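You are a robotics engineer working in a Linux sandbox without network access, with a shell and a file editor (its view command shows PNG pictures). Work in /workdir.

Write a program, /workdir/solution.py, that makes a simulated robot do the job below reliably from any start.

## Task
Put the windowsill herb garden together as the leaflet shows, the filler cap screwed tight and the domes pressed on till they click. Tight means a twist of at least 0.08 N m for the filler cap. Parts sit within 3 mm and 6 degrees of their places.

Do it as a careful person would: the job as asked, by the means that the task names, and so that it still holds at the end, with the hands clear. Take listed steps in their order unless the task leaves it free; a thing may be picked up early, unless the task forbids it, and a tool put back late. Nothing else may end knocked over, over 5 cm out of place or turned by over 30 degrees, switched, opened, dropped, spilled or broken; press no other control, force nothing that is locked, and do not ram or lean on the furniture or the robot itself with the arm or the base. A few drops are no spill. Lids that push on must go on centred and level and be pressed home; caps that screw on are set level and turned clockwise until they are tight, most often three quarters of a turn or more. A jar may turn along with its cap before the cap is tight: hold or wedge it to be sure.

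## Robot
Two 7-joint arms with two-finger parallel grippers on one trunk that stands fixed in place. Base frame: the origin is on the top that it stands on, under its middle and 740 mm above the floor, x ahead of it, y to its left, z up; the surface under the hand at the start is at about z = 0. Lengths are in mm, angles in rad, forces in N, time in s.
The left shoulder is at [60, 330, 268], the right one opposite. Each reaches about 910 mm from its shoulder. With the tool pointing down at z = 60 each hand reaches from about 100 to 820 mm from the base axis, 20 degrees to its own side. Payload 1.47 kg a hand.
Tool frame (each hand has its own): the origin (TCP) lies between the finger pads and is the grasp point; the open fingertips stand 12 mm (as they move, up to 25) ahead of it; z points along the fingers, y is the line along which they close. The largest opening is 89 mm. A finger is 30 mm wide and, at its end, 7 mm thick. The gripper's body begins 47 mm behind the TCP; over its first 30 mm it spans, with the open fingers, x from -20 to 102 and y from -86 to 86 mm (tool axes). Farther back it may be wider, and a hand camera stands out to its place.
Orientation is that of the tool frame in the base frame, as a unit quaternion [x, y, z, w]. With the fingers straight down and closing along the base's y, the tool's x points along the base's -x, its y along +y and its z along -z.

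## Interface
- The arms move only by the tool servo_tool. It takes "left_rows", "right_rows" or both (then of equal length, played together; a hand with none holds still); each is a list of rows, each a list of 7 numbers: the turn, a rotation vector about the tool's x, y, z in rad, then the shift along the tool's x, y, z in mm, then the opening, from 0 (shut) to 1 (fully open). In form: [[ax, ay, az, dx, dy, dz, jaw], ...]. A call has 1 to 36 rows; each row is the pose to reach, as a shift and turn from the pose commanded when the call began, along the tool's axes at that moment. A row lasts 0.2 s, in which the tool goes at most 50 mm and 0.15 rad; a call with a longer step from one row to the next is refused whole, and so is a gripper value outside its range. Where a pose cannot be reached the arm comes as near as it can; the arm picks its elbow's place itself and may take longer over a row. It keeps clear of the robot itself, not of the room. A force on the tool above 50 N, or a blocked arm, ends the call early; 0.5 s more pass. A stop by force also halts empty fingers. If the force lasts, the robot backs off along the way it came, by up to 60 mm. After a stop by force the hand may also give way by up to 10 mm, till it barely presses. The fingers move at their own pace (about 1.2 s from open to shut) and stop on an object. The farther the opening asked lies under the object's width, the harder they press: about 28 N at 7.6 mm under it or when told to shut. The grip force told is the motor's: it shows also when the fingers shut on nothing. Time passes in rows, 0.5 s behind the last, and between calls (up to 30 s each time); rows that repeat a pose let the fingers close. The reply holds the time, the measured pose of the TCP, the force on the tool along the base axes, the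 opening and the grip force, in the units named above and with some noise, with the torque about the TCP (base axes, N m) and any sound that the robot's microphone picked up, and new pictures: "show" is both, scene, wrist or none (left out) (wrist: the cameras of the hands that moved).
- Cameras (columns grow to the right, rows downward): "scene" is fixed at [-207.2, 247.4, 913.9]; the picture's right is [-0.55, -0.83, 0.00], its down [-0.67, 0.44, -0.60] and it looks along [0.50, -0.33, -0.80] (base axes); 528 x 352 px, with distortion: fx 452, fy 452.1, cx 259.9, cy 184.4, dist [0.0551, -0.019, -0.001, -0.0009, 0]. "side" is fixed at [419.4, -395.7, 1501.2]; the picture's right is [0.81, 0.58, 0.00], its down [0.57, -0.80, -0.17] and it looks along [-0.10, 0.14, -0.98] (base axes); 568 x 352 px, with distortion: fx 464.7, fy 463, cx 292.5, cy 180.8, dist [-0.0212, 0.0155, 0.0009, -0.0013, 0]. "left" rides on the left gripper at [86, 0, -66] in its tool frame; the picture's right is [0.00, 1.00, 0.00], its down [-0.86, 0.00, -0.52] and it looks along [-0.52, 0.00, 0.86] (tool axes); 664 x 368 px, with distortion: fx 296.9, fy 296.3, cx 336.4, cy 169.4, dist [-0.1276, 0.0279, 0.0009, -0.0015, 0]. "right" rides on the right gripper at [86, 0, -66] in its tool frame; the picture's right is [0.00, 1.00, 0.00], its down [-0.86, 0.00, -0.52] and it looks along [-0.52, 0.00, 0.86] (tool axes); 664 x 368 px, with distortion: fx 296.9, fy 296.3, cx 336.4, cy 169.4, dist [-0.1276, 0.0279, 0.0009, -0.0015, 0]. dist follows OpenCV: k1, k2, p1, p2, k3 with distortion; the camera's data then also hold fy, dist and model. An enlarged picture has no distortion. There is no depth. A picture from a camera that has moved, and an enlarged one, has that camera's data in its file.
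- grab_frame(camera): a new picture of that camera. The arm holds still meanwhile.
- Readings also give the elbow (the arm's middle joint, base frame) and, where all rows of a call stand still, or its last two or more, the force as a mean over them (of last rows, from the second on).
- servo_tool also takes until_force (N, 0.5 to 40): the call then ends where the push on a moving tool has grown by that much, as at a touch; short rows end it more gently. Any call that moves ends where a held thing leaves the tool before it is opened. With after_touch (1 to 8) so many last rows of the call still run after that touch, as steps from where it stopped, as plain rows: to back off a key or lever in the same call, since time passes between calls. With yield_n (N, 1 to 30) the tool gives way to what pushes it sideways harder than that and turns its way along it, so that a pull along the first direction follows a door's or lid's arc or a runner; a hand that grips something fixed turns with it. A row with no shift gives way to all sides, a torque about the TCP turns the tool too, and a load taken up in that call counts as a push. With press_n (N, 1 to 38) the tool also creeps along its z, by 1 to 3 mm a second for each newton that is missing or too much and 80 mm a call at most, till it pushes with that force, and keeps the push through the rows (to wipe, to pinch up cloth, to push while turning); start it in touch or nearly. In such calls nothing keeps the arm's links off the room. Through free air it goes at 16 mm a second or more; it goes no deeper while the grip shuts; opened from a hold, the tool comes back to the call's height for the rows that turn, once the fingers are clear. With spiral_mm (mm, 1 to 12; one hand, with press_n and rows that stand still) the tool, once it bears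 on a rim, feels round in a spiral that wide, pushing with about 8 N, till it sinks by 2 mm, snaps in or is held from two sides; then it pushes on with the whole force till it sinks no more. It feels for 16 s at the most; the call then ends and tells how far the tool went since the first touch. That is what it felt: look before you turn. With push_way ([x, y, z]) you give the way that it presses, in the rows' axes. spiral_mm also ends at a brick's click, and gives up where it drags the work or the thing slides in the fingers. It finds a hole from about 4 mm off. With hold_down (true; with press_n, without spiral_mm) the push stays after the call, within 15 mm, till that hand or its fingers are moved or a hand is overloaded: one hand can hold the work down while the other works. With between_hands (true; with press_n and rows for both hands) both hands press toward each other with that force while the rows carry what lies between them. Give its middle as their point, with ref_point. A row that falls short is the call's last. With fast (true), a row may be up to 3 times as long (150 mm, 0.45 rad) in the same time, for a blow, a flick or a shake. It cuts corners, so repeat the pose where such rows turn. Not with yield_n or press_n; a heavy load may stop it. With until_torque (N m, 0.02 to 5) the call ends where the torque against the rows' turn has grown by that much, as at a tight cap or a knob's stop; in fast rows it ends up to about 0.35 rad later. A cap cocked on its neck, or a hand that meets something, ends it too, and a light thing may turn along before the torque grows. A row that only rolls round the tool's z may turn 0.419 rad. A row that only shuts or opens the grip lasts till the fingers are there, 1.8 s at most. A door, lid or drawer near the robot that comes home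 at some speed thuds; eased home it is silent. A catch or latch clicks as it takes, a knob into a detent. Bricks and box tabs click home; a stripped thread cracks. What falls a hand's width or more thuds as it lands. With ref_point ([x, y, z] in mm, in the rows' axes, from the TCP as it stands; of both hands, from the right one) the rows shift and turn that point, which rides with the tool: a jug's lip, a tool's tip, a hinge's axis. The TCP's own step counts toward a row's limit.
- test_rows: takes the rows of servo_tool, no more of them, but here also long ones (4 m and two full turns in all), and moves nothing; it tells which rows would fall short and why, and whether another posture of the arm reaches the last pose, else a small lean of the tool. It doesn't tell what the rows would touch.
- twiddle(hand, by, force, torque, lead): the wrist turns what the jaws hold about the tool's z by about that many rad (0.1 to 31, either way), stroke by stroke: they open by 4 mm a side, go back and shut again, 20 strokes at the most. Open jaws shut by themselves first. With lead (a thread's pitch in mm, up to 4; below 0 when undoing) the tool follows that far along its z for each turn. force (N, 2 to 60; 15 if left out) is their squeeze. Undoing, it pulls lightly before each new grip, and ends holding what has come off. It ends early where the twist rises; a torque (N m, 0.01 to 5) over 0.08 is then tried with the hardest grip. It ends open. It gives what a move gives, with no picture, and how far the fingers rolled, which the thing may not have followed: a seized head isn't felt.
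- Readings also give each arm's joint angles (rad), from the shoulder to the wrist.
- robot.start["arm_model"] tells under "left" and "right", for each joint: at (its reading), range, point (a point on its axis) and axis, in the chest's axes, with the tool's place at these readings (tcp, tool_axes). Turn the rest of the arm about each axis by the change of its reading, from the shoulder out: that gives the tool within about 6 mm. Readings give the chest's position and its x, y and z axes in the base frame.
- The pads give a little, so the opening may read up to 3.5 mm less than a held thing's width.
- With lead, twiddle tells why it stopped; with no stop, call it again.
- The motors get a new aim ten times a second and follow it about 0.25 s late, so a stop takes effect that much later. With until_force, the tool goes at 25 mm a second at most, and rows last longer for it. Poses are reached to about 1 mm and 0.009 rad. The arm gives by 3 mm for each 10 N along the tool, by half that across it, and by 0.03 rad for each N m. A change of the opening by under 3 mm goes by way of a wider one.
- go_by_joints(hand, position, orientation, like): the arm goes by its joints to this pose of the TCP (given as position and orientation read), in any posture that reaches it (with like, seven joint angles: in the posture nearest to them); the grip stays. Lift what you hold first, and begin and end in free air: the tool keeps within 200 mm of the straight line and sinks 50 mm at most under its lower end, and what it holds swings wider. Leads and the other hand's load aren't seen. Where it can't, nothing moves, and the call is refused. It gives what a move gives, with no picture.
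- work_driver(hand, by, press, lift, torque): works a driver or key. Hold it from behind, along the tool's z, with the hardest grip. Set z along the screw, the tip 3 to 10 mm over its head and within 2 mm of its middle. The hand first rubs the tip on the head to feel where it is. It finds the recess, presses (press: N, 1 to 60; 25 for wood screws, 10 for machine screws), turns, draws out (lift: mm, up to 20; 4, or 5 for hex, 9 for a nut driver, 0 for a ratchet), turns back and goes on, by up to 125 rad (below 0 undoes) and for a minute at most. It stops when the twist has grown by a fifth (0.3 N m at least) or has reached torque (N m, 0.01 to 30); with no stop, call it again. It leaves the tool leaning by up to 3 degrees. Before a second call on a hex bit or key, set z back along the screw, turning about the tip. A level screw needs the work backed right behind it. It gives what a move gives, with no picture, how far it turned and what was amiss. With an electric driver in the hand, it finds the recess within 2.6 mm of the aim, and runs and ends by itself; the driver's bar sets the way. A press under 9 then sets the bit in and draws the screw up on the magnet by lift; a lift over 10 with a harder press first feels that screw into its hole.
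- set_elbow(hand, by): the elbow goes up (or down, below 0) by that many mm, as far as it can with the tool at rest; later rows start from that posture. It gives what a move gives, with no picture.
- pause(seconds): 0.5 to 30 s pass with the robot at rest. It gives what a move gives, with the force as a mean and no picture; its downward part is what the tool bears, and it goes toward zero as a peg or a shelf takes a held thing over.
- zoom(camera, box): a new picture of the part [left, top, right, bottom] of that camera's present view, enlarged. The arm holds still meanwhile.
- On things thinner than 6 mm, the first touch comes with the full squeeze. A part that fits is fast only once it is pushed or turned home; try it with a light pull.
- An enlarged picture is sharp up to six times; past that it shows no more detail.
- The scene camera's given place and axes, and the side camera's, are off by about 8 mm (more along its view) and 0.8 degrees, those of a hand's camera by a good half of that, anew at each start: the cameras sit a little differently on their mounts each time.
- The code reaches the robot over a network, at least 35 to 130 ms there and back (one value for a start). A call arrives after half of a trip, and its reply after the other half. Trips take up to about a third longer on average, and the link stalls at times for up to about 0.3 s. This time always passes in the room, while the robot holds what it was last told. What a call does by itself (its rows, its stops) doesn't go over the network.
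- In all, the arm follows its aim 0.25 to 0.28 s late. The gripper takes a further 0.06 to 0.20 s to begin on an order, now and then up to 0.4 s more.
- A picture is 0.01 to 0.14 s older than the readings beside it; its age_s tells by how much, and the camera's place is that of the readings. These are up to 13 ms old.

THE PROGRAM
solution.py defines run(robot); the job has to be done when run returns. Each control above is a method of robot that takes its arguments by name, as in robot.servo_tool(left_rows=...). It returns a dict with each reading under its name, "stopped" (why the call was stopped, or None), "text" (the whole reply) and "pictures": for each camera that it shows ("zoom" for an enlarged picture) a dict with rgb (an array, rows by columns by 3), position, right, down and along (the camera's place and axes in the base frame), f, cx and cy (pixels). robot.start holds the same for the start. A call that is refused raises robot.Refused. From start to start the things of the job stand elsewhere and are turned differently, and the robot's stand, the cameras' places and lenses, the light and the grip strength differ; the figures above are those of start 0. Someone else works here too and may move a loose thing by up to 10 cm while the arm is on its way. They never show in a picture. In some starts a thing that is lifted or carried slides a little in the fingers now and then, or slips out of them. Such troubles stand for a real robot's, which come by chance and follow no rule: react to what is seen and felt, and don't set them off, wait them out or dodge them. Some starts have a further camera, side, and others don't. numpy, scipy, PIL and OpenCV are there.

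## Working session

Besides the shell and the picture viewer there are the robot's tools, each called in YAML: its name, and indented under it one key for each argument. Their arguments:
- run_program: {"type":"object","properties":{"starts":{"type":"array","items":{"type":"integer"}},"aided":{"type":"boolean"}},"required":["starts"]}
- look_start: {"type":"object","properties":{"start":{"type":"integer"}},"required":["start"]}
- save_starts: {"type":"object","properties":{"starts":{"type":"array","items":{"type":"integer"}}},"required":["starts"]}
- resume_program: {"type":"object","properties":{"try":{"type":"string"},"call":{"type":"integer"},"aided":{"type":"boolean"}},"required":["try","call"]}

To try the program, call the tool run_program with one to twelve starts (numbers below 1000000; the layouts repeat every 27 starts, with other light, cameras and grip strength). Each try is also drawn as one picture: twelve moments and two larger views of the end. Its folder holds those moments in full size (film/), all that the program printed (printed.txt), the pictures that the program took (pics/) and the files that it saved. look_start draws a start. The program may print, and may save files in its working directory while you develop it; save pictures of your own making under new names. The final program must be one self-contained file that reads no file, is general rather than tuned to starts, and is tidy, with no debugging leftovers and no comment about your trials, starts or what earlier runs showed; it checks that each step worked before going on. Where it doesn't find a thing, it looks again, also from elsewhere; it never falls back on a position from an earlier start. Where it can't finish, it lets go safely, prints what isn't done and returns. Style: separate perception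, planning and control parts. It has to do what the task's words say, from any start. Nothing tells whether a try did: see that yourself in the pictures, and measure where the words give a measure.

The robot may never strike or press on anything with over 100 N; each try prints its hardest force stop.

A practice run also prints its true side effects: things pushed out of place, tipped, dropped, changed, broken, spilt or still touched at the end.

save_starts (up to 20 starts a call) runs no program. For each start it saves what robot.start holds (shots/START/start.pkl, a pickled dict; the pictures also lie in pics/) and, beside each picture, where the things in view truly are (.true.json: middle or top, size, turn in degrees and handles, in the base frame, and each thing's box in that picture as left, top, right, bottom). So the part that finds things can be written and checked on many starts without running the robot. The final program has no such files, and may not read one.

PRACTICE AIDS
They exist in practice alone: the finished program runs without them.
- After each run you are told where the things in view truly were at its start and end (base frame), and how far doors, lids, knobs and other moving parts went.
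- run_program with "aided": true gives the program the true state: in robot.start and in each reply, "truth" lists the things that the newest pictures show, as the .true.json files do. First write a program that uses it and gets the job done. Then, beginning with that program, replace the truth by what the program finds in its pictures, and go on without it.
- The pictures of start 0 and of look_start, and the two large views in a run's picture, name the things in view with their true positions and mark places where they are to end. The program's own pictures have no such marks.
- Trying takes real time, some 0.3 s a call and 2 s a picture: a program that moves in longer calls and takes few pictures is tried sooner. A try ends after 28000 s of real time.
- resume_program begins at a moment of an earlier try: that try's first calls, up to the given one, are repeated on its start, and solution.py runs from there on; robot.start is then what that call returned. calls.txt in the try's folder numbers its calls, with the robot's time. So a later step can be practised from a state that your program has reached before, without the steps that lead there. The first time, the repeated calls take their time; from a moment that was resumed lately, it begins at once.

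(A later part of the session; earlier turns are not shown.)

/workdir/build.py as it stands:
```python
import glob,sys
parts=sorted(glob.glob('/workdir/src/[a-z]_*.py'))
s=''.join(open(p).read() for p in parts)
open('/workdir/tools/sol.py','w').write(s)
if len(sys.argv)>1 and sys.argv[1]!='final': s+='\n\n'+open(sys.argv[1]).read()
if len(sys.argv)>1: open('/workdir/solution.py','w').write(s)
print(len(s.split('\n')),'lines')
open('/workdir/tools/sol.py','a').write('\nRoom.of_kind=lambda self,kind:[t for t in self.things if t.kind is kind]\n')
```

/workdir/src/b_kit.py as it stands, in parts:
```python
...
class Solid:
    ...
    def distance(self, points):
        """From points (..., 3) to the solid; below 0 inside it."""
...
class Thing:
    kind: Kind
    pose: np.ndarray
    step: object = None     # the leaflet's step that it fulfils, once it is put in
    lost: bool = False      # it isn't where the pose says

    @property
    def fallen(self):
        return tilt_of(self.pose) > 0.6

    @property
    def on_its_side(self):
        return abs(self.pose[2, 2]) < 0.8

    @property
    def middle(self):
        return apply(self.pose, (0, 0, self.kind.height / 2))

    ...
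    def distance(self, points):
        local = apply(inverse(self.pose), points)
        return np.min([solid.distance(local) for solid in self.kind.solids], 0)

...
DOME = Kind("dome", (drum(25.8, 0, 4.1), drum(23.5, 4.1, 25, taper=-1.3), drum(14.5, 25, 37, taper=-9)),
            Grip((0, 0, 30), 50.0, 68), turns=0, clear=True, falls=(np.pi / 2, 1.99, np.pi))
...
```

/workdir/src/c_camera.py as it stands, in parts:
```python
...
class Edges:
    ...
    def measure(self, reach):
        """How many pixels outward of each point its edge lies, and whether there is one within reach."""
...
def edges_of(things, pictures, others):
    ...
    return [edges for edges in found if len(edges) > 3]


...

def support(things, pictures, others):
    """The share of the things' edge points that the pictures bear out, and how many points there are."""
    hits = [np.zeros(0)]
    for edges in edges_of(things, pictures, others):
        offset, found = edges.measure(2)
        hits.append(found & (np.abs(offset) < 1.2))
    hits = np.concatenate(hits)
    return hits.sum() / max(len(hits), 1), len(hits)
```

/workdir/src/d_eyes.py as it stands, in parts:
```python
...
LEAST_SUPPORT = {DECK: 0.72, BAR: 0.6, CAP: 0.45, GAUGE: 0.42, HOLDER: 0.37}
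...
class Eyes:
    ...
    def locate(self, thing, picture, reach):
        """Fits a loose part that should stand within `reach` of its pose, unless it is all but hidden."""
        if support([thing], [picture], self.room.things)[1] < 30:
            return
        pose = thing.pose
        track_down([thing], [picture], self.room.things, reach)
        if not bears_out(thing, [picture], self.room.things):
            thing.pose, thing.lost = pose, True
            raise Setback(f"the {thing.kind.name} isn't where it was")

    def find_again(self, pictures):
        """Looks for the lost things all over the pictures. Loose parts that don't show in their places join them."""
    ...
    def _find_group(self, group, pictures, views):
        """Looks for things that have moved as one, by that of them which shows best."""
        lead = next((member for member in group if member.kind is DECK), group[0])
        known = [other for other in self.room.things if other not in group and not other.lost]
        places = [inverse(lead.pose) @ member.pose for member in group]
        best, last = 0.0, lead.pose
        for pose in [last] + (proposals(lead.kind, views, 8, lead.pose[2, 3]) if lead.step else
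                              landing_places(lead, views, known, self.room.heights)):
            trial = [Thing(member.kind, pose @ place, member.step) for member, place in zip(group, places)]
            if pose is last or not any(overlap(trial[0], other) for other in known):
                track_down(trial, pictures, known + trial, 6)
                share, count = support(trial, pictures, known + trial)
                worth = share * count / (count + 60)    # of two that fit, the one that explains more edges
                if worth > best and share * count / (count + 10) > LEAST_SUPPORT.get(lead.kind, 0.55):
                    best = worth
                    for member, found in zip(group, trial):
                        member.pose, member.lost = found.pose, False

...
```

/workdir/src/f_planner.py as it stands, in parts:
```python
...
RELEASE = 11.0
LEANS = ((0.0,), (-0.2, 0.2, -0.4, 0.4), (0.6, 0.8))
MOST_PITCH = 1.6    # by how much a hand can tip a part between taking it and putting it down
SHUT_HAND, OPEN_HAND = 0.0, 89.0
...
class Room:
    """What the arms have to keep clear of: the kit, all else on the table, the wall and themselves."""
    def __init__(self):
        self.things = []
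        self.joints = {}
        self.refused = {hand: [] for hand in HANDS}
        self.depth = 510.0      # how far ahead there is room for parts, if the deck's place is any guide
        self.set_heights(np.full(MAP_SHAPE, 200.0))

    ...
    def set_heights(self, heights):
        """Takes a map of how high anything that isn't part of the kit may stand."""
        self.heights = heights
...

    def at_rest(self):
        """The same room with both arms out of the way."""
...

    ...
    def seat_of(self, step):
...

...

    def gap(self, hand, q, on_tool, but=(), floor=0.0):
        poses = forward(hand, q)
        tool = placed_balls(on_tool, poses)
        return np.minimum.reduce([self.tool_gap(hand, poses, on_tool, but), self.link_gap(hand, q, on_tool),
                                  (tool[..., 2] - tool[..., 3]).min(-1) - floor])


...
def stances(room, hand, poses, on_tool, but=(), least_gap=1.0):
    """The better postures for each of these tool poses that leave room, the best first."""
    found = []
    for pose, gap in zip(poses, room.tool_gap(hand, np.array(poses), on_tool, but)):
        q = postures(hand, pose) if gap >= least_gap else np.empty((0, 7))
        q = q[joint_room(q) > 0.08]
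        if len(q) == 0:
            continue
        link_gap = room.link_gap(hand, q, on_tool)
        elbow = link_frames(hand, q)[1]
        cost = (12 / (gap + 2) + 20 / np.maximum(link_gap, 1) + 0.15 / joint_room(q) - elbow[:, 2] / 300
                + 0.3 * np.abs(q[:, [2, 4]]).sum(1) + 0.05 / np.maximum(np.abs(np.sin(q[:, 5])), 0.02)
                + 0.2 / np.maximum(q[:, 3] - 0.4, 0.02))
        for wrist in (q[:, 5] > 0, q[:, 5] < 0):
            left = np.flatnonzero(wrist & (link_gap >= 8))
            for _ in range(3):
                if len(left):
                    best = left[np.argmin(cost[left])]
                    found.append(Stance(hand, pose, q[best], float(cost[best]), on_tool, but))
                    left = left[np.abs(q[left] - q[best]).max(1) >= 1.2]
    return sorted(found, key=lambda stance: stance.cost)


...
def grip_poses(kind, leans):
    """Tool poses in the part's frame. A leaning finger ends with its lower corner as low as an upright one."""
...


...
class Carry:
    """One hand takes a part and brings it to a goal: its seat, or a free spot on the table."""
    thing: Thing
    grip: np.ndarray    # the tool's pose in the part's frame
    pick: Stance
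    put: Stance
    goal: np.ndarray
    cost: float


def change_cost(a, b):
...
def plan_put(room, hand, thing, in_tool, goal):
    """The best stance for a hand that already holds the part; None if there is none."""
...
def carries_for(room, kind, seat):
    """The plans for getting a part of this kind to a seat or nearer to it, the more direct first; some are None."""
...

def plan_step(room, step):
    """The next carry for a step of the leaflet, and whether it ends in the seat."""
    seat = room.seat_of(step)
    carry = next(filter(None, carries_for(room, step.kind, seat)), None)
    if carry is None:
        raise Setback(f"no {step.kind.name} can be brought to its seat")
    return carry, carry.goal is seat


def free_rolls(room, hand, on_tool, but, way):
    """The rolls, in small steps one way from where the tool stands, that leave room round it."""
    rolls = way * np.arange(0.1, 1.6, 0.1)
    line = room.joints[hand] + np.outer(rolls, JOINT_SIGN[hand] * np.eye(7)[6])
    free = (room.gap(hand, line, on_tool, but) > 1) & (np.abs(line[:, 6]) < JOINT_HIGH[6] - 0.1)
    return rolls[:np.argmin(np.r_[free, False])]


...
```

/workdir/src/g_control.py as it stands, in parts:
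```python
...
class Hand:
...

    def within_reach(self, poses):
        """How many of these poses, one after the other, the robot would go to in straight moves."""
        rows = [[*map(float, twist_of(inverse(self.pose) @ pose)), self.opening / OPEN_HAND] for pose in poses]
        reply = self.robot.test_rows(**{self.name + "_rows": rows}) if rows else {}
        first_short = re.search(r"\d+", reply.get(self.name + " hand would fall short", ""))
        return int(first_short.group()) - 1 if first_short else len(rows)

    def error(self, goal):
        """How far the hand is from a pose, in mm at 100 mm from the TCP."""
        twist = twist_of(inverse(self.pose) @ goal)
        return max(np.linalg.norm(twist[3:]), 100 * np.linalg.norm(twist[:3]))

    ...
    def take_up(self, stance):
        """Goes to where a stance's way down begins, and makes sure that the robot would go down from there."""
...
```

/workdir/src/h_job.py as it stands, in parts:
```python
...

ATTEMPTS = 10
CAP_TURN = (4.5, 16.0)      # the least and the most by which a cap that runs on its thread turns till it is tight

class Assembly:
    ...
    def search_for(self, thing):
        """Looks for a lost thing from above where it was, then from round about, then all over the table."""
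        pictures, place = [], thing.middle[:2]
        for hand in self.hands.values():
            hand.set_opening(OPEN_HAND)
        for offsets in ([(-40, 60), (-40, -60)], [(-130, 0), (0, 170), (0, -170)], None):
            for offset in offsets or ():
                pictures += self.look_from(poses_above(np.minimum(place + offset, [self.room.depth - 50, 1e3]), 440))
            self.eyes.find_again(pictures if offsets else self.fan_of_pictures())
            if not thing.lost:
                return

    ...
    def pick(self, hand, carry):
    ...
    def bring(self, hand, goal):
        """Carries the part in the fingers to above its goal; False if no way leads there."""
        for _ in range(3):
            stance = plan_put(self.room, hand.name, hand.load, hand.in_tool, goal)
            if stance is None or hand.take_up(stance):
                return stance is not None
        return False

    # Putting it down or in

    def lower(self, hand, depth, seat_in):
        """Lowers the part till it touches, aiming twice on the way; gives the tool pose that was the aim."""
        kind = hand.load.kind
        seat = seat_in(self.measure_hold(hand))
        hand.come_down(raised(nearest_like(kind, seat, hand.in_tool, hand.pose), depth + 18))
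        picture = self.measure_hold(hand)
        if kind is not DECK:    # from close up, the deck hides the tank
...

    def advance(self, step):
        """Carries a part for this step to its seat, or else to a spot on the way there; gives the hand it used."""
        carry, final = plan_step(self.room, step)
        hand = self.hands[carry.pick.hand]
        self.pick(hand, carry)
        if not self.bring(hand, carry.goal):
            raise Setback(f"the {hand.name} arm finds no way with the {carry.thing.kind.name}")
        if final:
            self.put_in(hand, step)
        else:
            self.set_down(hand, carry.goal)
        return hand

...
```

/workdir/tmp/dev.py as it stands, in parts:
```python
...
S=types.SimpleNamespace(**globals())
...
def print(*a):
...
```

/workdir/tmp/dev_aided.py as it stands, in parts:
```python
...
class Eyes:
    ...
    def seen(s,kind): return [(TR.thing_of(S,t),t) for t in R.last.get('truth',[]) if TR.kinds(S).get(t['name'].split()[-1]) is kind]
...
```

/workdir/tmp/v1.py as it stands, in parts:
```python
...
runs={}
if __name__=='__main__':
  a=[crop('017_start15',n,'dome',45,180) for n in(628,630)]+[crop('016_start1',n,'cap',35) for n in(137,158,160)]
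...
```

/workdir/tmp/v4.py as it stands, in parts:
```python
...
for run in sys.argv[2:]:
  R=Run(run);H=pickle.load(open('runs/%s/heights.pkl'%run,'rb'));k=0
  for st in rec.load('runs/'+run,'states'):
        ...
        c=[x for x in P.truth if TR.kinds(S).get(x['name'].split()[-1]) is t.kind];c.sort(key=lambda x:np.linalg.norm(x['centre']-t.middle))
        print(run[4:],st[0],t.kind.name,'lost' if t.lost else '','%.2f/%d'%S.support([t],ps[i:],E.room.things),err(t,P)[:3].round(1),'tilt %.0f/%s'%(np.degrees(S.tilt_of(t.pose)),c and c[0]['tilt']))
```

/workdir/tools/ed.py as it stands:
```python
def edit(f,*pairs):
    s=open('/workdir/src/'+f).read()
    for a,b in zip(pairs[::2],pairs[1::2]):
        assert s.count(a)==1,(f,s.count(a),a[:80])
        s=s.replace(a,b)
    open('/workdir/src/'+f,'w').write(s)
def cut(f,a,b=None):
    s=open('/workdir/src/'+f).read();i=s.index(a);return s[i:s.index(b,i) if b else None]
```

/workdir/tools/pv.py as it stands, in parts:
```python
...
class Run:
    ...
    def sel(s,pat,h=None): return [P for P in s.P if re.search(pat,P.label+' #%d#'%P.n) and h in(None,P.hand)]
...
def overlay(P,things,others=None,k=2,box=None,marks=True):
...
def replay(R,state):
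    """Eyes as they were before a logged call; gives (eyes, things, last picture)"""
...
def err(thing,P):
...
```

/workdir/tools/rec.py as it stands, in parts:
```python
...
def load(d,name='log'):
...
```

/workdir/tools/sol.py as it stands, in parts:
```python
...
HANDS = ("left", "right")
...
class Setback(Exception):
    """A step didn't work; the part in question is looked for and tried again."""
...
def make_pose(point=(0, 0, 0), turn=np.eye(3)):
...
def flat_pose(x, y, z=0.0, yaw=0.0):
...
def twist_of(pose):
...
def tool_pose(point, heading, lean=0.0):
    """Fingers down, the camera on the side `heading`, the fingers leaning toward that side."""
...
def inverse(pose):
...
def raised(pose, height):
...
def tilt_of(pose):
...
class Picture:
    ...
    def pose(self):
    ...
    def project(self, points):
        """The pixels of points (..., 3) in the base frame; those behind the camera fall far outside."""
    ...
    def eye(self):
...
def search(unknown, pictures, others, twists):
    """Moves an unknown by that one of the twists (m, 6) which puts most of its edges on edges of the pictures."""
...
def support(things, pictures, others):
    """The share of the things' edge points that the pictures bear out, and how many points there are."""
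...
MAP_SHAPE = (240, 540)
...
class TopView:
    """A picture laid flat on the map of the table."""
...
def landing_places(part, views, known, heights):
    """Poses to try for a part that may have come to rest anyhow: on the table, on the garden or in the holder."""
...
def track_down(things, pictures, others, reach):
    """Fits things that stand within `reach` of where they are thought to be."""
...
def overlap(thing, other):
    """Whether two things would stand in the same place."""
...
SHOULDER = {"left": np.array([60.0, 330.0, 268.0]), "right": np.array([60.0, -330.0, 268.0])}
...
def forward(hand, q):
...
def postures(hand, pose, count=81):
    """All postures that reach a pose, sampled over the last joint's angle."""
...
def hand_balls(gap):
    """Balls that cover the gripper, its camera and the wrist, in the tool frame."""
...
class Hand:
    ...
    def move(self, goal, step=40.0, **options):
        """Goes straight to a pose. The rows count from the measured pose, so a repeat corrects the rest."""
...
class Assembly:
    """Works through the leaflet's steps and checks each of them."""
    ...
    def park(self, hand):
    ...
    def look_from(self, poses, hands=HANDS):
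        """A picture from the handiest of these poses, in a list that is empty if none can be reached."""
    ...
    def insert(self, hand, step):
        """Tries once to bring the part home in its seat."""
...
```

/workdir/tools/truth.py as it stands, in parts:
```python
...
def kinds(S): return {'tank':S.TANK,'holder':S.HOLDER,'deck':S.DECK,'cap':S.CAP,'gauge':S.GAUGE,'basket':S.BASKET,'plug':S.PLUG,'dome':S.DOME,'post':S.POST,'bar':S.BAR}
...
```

```bash
cd /workdir && grep "again" runs/018_start32/trace.txt | cut -c1-100; cat > tmp/v6.py <<'E'
import sys;sys.path.insert(0,'tools')
from pv import *
R=Run('018_start32');ims=[]
for P in R.sel('search_for')[:4]:
    c=P.project(np.array([[73.,-306,8]]))[0]
    ims.append(cv2.warpAffine(P.rgb,np.array([[.6,0,c[0]-78],[0,.6,c[1]-78]]),(260,260),flags=cv2.INTER_CUBIC|cv2.WARP_INVERSE_MAP)[...,::-1])
f=sorted(glob.glob('runs/018_start32/film/*'))[-1];a=cv2.imread(f);ims.append(cv2.resize(a,(416,260)))
cv2.imwrite('tmp/a.png',np.hstack(ims[-4:]))
E
python3 tmp/v6.py
```

```text
   > again lost=False filler cap 0.50/98 err [-87.6 -11.2  11.4] tilt 92.8/0 BIG
```

View /workdir/tmp/a.png

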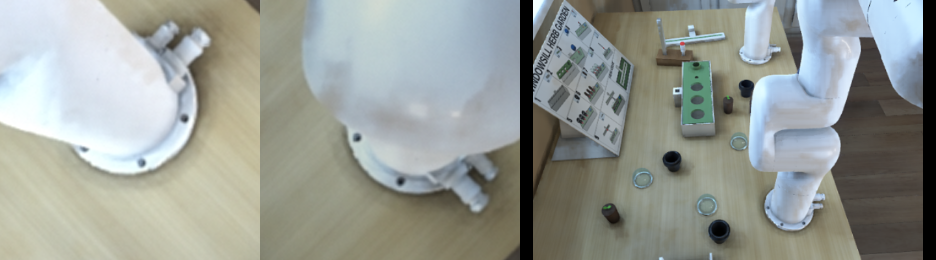

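```bash
cd /workdir && f(){ sed 's/REFUSED go_by_joints it found no way there; nothing moved/R/; s/F \[.*gap/gap/; s/  */ /g' | cut -c1-120; }; sed -n '/^37[5-9] /,/^381 /p' runs/018_start34/trace.txt | f | head -12; echo ...; sed -n '/^426 /,/held/p' runs/017_start7/trace.txt | grep -v "> \| pic " | f | awk '/^R/{if(!p)print; p=1; next}{p=0; print}' | head -12; python3 - <<'E'
import sys;sys.path.insert(0,'/workdir/tools')
import rec,numpy as np,sol as S
from scipy.spatial.transform import Rotation as Ro
np.set_printoptions(precision=2,suppress=True)
for e in rec.load('/workdir/runs/017_start7'):
    if 426<=e['n']<460 and e['call']=='servo_tool' and 'until_force' in e['kw']:
        h='left' if 'left_rows' in e['kw'] else 'right';r=e['reply'];M=Ro.from_quat(r[h+'_orientation']).as_matrix()
        print(e['n'],h,r[h+'_position'],'heading',np.degrees(np.arctan2(M[1,0],M[0,0])).round(),'z',M[:,2],np.array(r[h+'_joint angles']));break
E
```

```text
375 go_by l 587.4 [482.2, -113.6, 151.4] gap 67.8 dq0.01 
R [ 161. -263. 142.] [ 0.9 0.4 0.4 2.3 -0.4 -0.3 0.1]
376 go_by l 589.4 [279.3, -235.4, 141.1] gap 67.8 dq0.14 
377 go_by l 590.5 [484.2, -111.6, 150.5] gap 67.8 dq0.03 
R [ 161. -263. 142.] [ 0.9 0.4 0.4 2.3 -0.4 -0.3 0.1]
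378 go_by l 591.7 [279.9, -234.4, 142.0] gap 67.8 dq0.15 
379 go_by l 593.6 [484.8, -110.9, 150.7] gap 67.8 dq0.02 
PRINT Setback: the left arm finds no way to the dome.
== pick dome
380 servo r 598.2 [100.4, -749.8, 377.5] gap 67.8 rows1 [0.0, 0.0, 0.0, 0.0, 0.0, 0.0, 0.76] 
381 go_by l 603.7 [262.5, -41.8, 316.1] gap 67.8 dq0.02 
...
426 servo r 727.5 [99.9, -749.5, 377.8] gap 67.8 rows1 [0.0, 0.0, 0.0, 0.0, 0.0, 0.0, 0.76] 
427 go_by l 729.4 [59.2, 519.9, 249.7] gap 68.4 dq0.01 
428 go_by l 731.2 [100.7, 750.0, 378.4] gap 68.4 dq0.02 
429 go_by r 733.8 [265.6, -471.2, 304.8] gap 67.8 dq0.03 
430 go_by r 736.4 [163.5, -270.5, 143.3] gap 67.8 dq0.07 
431 test r None ['every row is in reach']
433 servo r 737.9 [164.5, -270.5, 71.0] gap 67.8 rows3 [-0.0, -0.0, 0.0, 28.5, -0.18, 66.09, 0.76] 
435 servo r 739.1 [163.4, -269.6, 66.1] gap 67.8 rows2 [-0.0, -0.0, -0.0, 2.76, -0.6, 4.99, 0.76] 
436 servo r 740.2 [164.4, -269.1, 64.9] gap 67.8 rows2 [0.01, 0.01, 0.0, 0.65, 0.79, 0.56, 0.76] 
437 servo r 742.4 [164.6, -270.2, 33.2] gap 67.8 rows8 [-0.0, -0.0, -0.0, 11.68, 0.25, 29.39, 0.76] {'until_force': 5} 
438 servo r 744.4 [164.6, -270.1, 33.3] gap 48.8 rows1 [0.0, 0.0, 0.0, 0.0, 0.0, 0.0, 0.0] 
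439 servo r 745.9 [165.2, -269.2, 67.7] gap 48.8 rows4 [-0.0, -0.0, 0.0, -13.49, -0.08, -32.3, 0.0] 
437 right [164.6, -270.2, 33.2] heading 60.0 z [-0.2  -0.33 -0.92] [ 1.59 -0.92 -1.19  3.06 -0.96  1.31  0.38]
```

```bash
cd /workdir && cat > tmp/oracle.py <<'E'
import pickle,time
def run(robot):
    A=Assembly(robot);room=A.room;room.set_heights(np.zeros(MAP_SHAPE));out=[]
    for h in A.hands.values(): h.move(make_pose(np.clip(h.pose[:3,3],[-1e3,-1e3,340],[430,1e3,1e3]),h.pose[:3,:3]))
    for h in A.hands.values(): A.park(h)
    def ask(h,T):
        r=robot.test_rows(**{h.name+'_rows':[[*map(float,twist_of(inverse(h.pose)@T)),0.76]]});return r.get(h.name+' hand would fall short','ok')
    for name,h in A.hands.items():
        for where in ('rest','near'):
            if where=='near': print(A.look_from([tool_pose((330,-200,260),hd) for hd in (0,.5,-.5,1,-1,3.1,2.5,-2.5)],[name]) and 1,h.pose[:3,3])
            for z in (0,75):
                for lean in (-.4,0,.4,.7):
                    for hd in np.radians(np.arange(-180,180,30)):
                        T=raised(flat_pose(161,-275,0,hd)@grip_poses(DOME,[lean])[0],z)
                        out.append((name,where,z,lean,hd,T,ask(h,T),dict(room.joints)))
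        A.park(h)
    pickle.dump(out,open('oracle.pkl','wb'))
E
python3 build.py tmp/oracle.py
```

```text
2079 lines
```

run_program:
  starts: [34]
  aided: true

```text
start 34: the program ran to its end; ended at 85 s after 401 calls; force stops 0; side effects: none; picture: runs/019_start34/film.png
truly, at the start (base frame, mm): garden tank middle [305.0, -173.0, 30.0], turned -87.0 degrees; garden deck middle [454.0, -159.0, 10.0], turned -87.0 degrees; plant basket middle [140.0, -130.0, 25.0], turned -24.0 degrees; seedling plug middle [297.0, 88.0, 33.0], turned 34.0 degrees; plant basket middle [103.0, -40.0, 25.0], turned 166.0 degrees; seedling plug middle [192.0, -3.0, 33.0], turned 96.0 degrees; plant basket middle [112.0, 148.0, 25.0], turned -114.0 degrees; seedling plug middle [517.0, 94.0, 33.0], turned -91.0 degrees; water gauge middle [363.0, -381.0, 46.0], turned -108.0 degrees; lamp post middle [430.0, -403.0, 90.0], turned -108.0 degrees; lamp bar middle [418.0, -611.0, 13.0], turned 135.0 degrees; filler cap middle [155.0, -372.0, 8.0], turned -127.0 degrees; dome middle [161.0, -275.0, 18.0], turned -13.0 degrees; dome middle [384.0, 78.0, 18.0], turned -130.0 degrees; dome middle [401.0, 208.0, 18.0], turned 157.0 degrees; post holder middle [396.0, -392.0, 17.0], turned -108.0 degrees
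truly, at the end (base frame, mm): garden tank middle [305.0, -173.0, 30.0], turned -87.0 degrees; garden deck middle [454.0, -159.0, 10.0], turned -87.0 degrees; plant basket middle [140.0, -130.0, 25.0], turned -24.0 degrees; seedling plug middle [297.0, 88.0, 33.0], turned 34.0 degrees; plant basket middle [103.0, -40.0, 25.0], turned 166.0 degrees; seedling plug middle [192.0, -3.0, 33.0], turned 96.0 degrees; plant basket middle [112.0, 148.0, 25.0], turned -114.0 degrees; seedling plug middle [517.0, 94.0, 33.0], turned -91.0 degrees; water gauge middle [363.0, -381.0, 46.0], turned -108.0 degrees; lamp post middle [430.0, -403.0, 90.0], turned -108.0 degrees; lamp bar middle [418.0, -611.0, 13.0], turned 135.0 degrees; filler cap middle [155.0, -372.0, 8.0], turned -127.0 degrees; dome middle [161.0, -275.0, 18.0], turned -13.0 degrees; dome middle [384.0, 78.0, 18.0], turned -130.0 degrees; dome middle [401.0, 208.0, 18.0], turned 157.0 degrees; knob stile middle [206.0, 730.0, 20.0], turned -91.0 degrees
1 [ 330.8 -200.1  260.3]
1 [ 329.6 -199.9  259.5]
```

```bash
cd /workdir && cat > tmp/or2.py <<'E'
import sys,pickle,re,collections;sys.path.insert(0,'tools')
import numpy as np,sol as S
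D=pickle.load(open('runs/019_start34/oracle.pkl','rb'))
print(collections.Counter(re.sub(r'-?[\d.]+','#',d[6])[:170] for d in D).most_common(6))
room=S.Room();room.set_heights(np.zeros(S.MAP_SHAPE));room=room.at_rest();T={}
code=lambda t:'.' if 'no clear posture' in t or 'no posture' in t else 'Y' if t=='ok' else 'y'
for name,where,z,lean,hd,P,t,j in D:
    row=T.setdefault((name,z,lean),{'rest':'','near':'','me':''});row[where]+=code(t)
    if where=='rest': row['me']+='m' if S.stances(room,name,[P],S.hand_balls(68)) else '.'
for k,v in T.items(): print(k[0][0],'%2d %4.1f'%k[1:],v['rest'],v['near'],v['me'])
E
python3 tmp/or2.py
```

```text
[("row # (row #: the arm would meet the robot's body; short by # mm and # rad; no clear posture reaches the last pose from here)", 152), ("row # (row #: the arm would meet the robot's body; short by # mm and # rad; no clear posture reaches the last pose from here; it does with the tool turned by [#, #, #] ra", 69), ('row # (row #: the arm would meet the other arm; short by # mm and # rad; no clear posture reaches the last pose from here)', 51), ('ok', 24), ('row # (row #: joint #, # at its end (# is at the shoulder); short by # mm and # rad; no clear posture reaches the last pose from here)', 22), ("row # (row #: the arm would meet the robot's body; short by # mm and # rad; another posture of the arm reaches the last pose)", 21)]
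l  0 -0.4 ......yyy... ......YYY... ......mmm...
l  0  0.0 ............ ............ ............
l  0  0.4 ............ ............ ............
l  0  0.7 yyy......... yYY......... mmmm........
l 75 -0.4 ........y... .......YYY.. ......mmm...
l 75  0.0 ............ ............ ............
l 75  0.4 ............ ............ ............
l 75  0.7 ............ ............ mmmm........
r  0 -0.4 ......yyy... ......YYY... ......mmm...
r  0  0.0 ............ ............ ............
r  0  0.4 ............ ............ ............
r  0  0.7 yyy......... YYY......... mmmm.......m
r 75 -0.4 ......Yyy... ......YYYY.. ......mmm...
r 75  0.0 ............ ............ ............
r 75  0.4 y........... y..Y........ ............
r 75  0.7 yyyy........ YYYY........ mmmm.......m
```

```bash
cd /workdir && python3 - <<'E'
import sys;sys.path.insert(0,'tools')
from ed import *
edit('f_planner.py','''        self.refused = {hand: [] for hand in HANDS}
''','''        self.refused = {hand: [] for hand in HANDS}     # postures that the robot wouldn't go to
        self.barred = {hand: [] for hand in HANDS}      # tool poses that it says no posture reaches
''','''    def gap(self, hand, q''','''    def is_barred(self, hand, pose):
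        return any(np.abs((pose - other)[:3] * [100, 100, 100, 1]).max() < 12 for other in self.barred[hand])

    def gap(self, hand, q''',
'q = postures(hand, pose) if gap >= least_gap else','q = postures(hand, pose) if gap >= least_gap and not room.is_barred(hand, pose) else',
'(0.6, 0.8))','(-0.55, 0.6, 0.8))',
cut('f_planner.py','def plan_step','def free_rolls'),'''def plan_step(room, step):
    """The next carry for a step of the leaflet; None if there is none."""
    seat = room.seat_of(step)
    carry = next(filter(None, carries_for(room, step.kind, seat)), None)
    if carry:
        carry.final = carry.goal is seat
    return carry


''','''    goal: np.ndarray
    cost: float
''','''    goal: np.ndarray
    cost: float
    final: bool = False     # the goal is the seat
''')
edit('g_control.py',cut('g_control.py','    def within_reach','    def error'),'''    def _objection(self, poses):
        """What the robot says against going to these poses, one after the other, in straight moves."""
        rows = [[*map(float, twist_of(inverse(self.pose) @ pose)), self.opening / OPEN_HAND] for pose in poses]
        reply = self.robot.test_rows(**{self.name + "_rows": rows}) if rows else {}
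        return reply.get(self.name + " hand would fall short", "")

    def within_reach(self, poses):
        """How many of these poses it would go to."""
        first_short = re.search(r"\\d+", self._objection(poses))
        return int(first_short.group()) - 1 if first_short else len(poses)

    def may_take_up(self, stance):
        """Close to a column, asks the robot whether it can reach a stance at all, and bars the stance if not."""
        if min(distance(stance.pose, make_pose(shoulder)) for shoulder in SHOULDER.values()) < 260 and any(
                "no clear posture" in self._objection([pose]) for pose in (stance.pose, forward(self.name, stance.hover))):
            self.room.barred[self.name].append(stance.pose)
            return False
        return True

''')
edit('h_job.py',cut('h_job.py','        for _ in range(3):\n            stance = plan_put','    # Putting it down'),'''        failures = 0
        for doubts in range(QUESTIONS + 3):
            stance = plan_put(self.room, hand.name, hand.load, hand.in_tool, goal)
            if stance is None or failures == 3:
                break
            if doubts >= QUESTIONS or hand.may_take_up(stance):
                if hand.take_up(stance):
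                    return True
                failures += 1
        return False

''','ATTEMPTS = 10\n','ATTEMPTS = 12\nQUESTIONS = 12      # how many plans for one carry are put to the robot before it moves\n',
'''    def advance(self, step):''','''    def plan(self, step):
        """A carry for this step that the robot has nothing against; failing that, the planner's first choice."""
        plans = []
        while len(plans) < QUESTIONS and (carry := plan_step(self.room, step)):
            if all(map(self.hands[carry.pick.hand].may_take_up, (carry.pick, carry.put))):
                return carry
            plans.append(carry)
        self.room.barred = {hand: [] for hand in HANDS}
        if not plans:
            raise Setback(f"no {step.kind.name} can be brought to its seat")
        return plans[0]

    def advance(self, step):''','carry, final = plan_step(self.room, step)','carry = self.plan(step)','        if final:','        if carry.final:')
E
python3 build.py >/dev/null; cat > tmp/v7.py <<'E'
import sys;sys.path.insert(0,'tools')
from pv import *
run=sys.argv[1];R=Run(run);H=pickle.load(open('runs/%s/heights.pkl'%run,'rb'));ims=[]
for st in [s for s in rec.load('runs/'+run,'states') if s[1]=='find_again'][:int(sys.argv[2])]:
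    E,_,P=replay(R,st);room=E.room;t=[t for t in room.things if t.lost][0];ps=[p for p in R.P if p.n<=st[0]][-2:]
    known=[o for o in room.things if not o.lost];views=[S.TopView(p) for p in ps];res=[]
    print('from',t.middle.round(),[p.eye.round() for p in ps])
    for pose in S.landing_places(t,views,known,H):
        x=S.Thing(t.kind,pose)
        if any(S.overlap(x,o) for o in known): continue
        S.track_down([x],ps,known+[x],6);sh,n=S.support([x],ps,known+[x]);res.append((sh*n/(n+60),sh,n,x,any(S.overlap(x,o) for o in known)))
    res.sort(key=lambda r:-r[0])
    for w,sh,n,x,ov in res[:4]: print('  %.2f %.2f/%d'%(w,sh,n),x.middle.round(),'tilt %.0f'%np.degrees(S.tilt_of(x.pose)),ov)
    for p in ps:
        c=p.project(res[0][3].middle[None])[0];ims.append(cv2.resize(overlay(p,[res[0][3]],known,2,[c[0]-80,c[1]-80,c[0]+80,c[1]+80]),(320,320)))
cv2.imwrite('tmp/a.png',np.hstack(ims)[...,::-1])
E
python3 tmp/v7.py 018_start15 2
```

```text
from [ 258. -189.   19.] [array([ 220., -127.,  438.]), array([ 220., -249.,  438.])]
  0.64 0.79/250 [ 228. -224.   86.] tilt 91 False
  0.60 0.79/189 [ 344. -107.   18.] tilt 180 False
  0.50 0.62/250 [ 229. -231.   86.] tilt 92 False
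  0.31 0.40/192 [ 528. -260.   26.] tilt 89 False
from [ 228. -224.   86.] [array([ 189., -170.,  444.]), array([ 184., -290.,  443.])]
  0.54 0.67/251 [ 225. -229.   86.] tilt 87 False
  0.51 0.64/251 [ 225. -231.   86.] tilt 87 False
  0.26 0.39/119 [ 527. -352.   26.] tilt 91 False
  0.25 0.37/126 [ 529. -254.   26.] tilt 91 False
```

View /workdir/tmp/a.png

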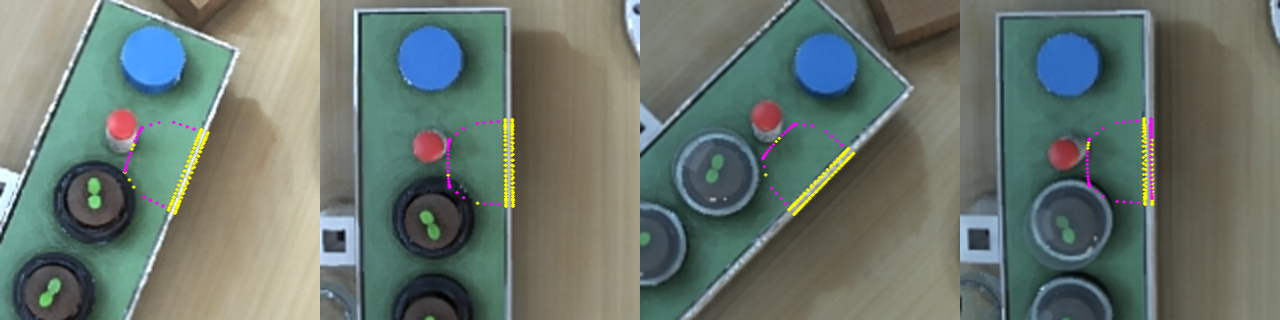

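```bash
cd /workdir && python3 - <<'E'
import sys;sys.path.insert(0,'tools')
from ed import *
edit('c_camera.py',cut('c_camera.py','def support('),'''def support(things, pictures, others, all_round=False):
    """The share of the things' edge points that the pictures bear out, and how many points there are.
    With all_round, each direction weighs about the same, so that one straight edge can't pass for a thing."""
    hits, weights = [np.zeros(0)], [np.zeros(0)]
    for edges in edges_of(things, pictures, others):
        offset, found = edges.measure(2)
        hits.append(found & (np.abs(offset) < 1.2))
        alike = (np.abs(edges.normals @ edges.normals.T) > 0.95).sum(1)
        weights.append(1 / (alike + 3) if all_round else np.ones(len(edges)))
    hits, weights = np.concatenate(hits), np.concatenate(weights)
    return hits @ weights / max(weights.sum(), 1e-9), len(hits)
''')
edit('b_kit.py','''    lost: bool = False      # it isn't where the pose says
''','''    lost: bool = False      # it isn't where the pose says
    refuted: list = field(default_factory=list)     # where its middle was thought to be and wasn't
''')
edit('d_eyes.py','''            thing.pose, thing.lost = pose, True
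''','''            thing.pose, thing.lost = pose, True
            thing.refuted.append(thing.middle)
''','''                share, count = support(trial, pictures, known + trial)
                worth = share * count / (count + 60)    # of two that fit, the one that explains more edges
''','''                share, count = support(trial, pictures, known + trial, all_round=True)
                doubts = sum(np.linalg.norm(trial[0].middle - middle) < 12 for middle in lead.refuted)
                worth = share * count / (count + 60) * 0.8 ** doubts    # one that explains more edges is worth more
''')
E
python3 build.py >/dev/null; cat > tmp/v4.py <<'E'
import sys;sys.path.insert(0,'tools')
from pv import *
from multiprocessing import Pool
def one(run):
  run=run[5:];sts=[s for s in rec.load('runs/'+run,'states') if s[1]=='find_again'];out=[]
  if not sts: return out
  R=Run(run);H=pickle.load(open('runs/%s/heights.pkl'%run,'rb'));seen=[]
  for st in sts:
    E,_,P=replay(R,st);E.room.set_heights(H);L=[t for t in E.room.things if t.lost]
    ps=[p for p in R.P if p.n<=st[0]];i=len(ps)
    while ps[i-1].label.startswith('search_for') and len(ps)-i<5:i-=1
    key=[t.kind.name for t in L]
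    if not L or len(ps)-i!=2 or seen.count(key)>=2: continue
    seen.append(key);E.find_again(ps[i:])
    for t in L:
        c=[x for x in P.truth if TR.kinds(S).get(x['name'].split()[-1]) is t.kind];c.sort(key=lambda x:np.linalg.norm(x['centre']-t.middle))
        e=np.linalg.norm(err(t,P)[:3]);tl=np.degrees(S.tilt_of(t.pose));ok=not t.lost and e<4 and abs(tl-c[0]['tilt'])<12
        out.append((ok,'%s/%s %d %s %s %.2f/%d'%(run[1:3],run[9:],st[0],t.kind.name[-5:],'LOST' if t.lost else '',*S.support([t],ps[i:],E.room.things,True))+('' if t.lost else ' e%.0f t%.0f/%s'%(e,tl,c and c[0]['tilt'])),S.support([t],ps[i:],E.room.things,True)[0]))
  return out
if __name__=='__main__':
  res=sum(Pool(2).map(one,[r for p in sys.argv[1:] for r in sorted(glob.glob('runs/'+p))],1),[])
  print(sum(r[0] for r in res),'of',len(res),'lowest ok',np.sort([r[2] for r in res if r[0]])[:8]);print('; '.join(r[1] for r in res if not r[0]))
E
time python3 tmp/v4.py '016_start*' '017_start*' '018_start*'
```

```text
76 of 90 lowest ok [0.61 0.72 0.73 0.73 0.75 0.76 0.76 0.76]
16/0 289 plug LOST 0.01/120; 16/1 182 gauge LOST 0.00/127; 16/1 204  post  0.86/149 e7 t90/90; 16/10 203 asket  0.95/133 enan t180/[]; 16/10 381 plug  0.99/120 enan t0/[]; 16/11 52  post  0.70/101 e92 t90/90; 16/4 52 gauge  0.69/29 e234 t89/98; 16/5 161 asket  0.93/130 enan t180/[]; 16/7 102 plug LOST 0.04/110; 16/8 169  post  0.85/120 e183 t90/90; 16/9 196  post LOST 0.19/212; 17/4 207 asket LOST 0.00/8; 18/15 498 dome LOST 0.12/248; 18/32 85 r cap  0.52/98 e89 t90/0
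real	5m48.546s
user	11m3.616s
sys	0m12.463s
```

```bash
cd /workdir && python3 - <<'E'
import sys;sys.path.insert(0,'tools')
from ed import *
edit('d_eyes.py','share * count / (count + 10) > LEAST_SUPPORT.get(lead.kind, 0.55):\n                    best = worth','share * count / (count + 10) > max(LEAST_SUPPORT.get(lead.kind, 0), 0.55):\n                    best = worth')
E
python3 build.py tmp/dev.py && python3 -c "import solution"
```

```text
2154 lines
```

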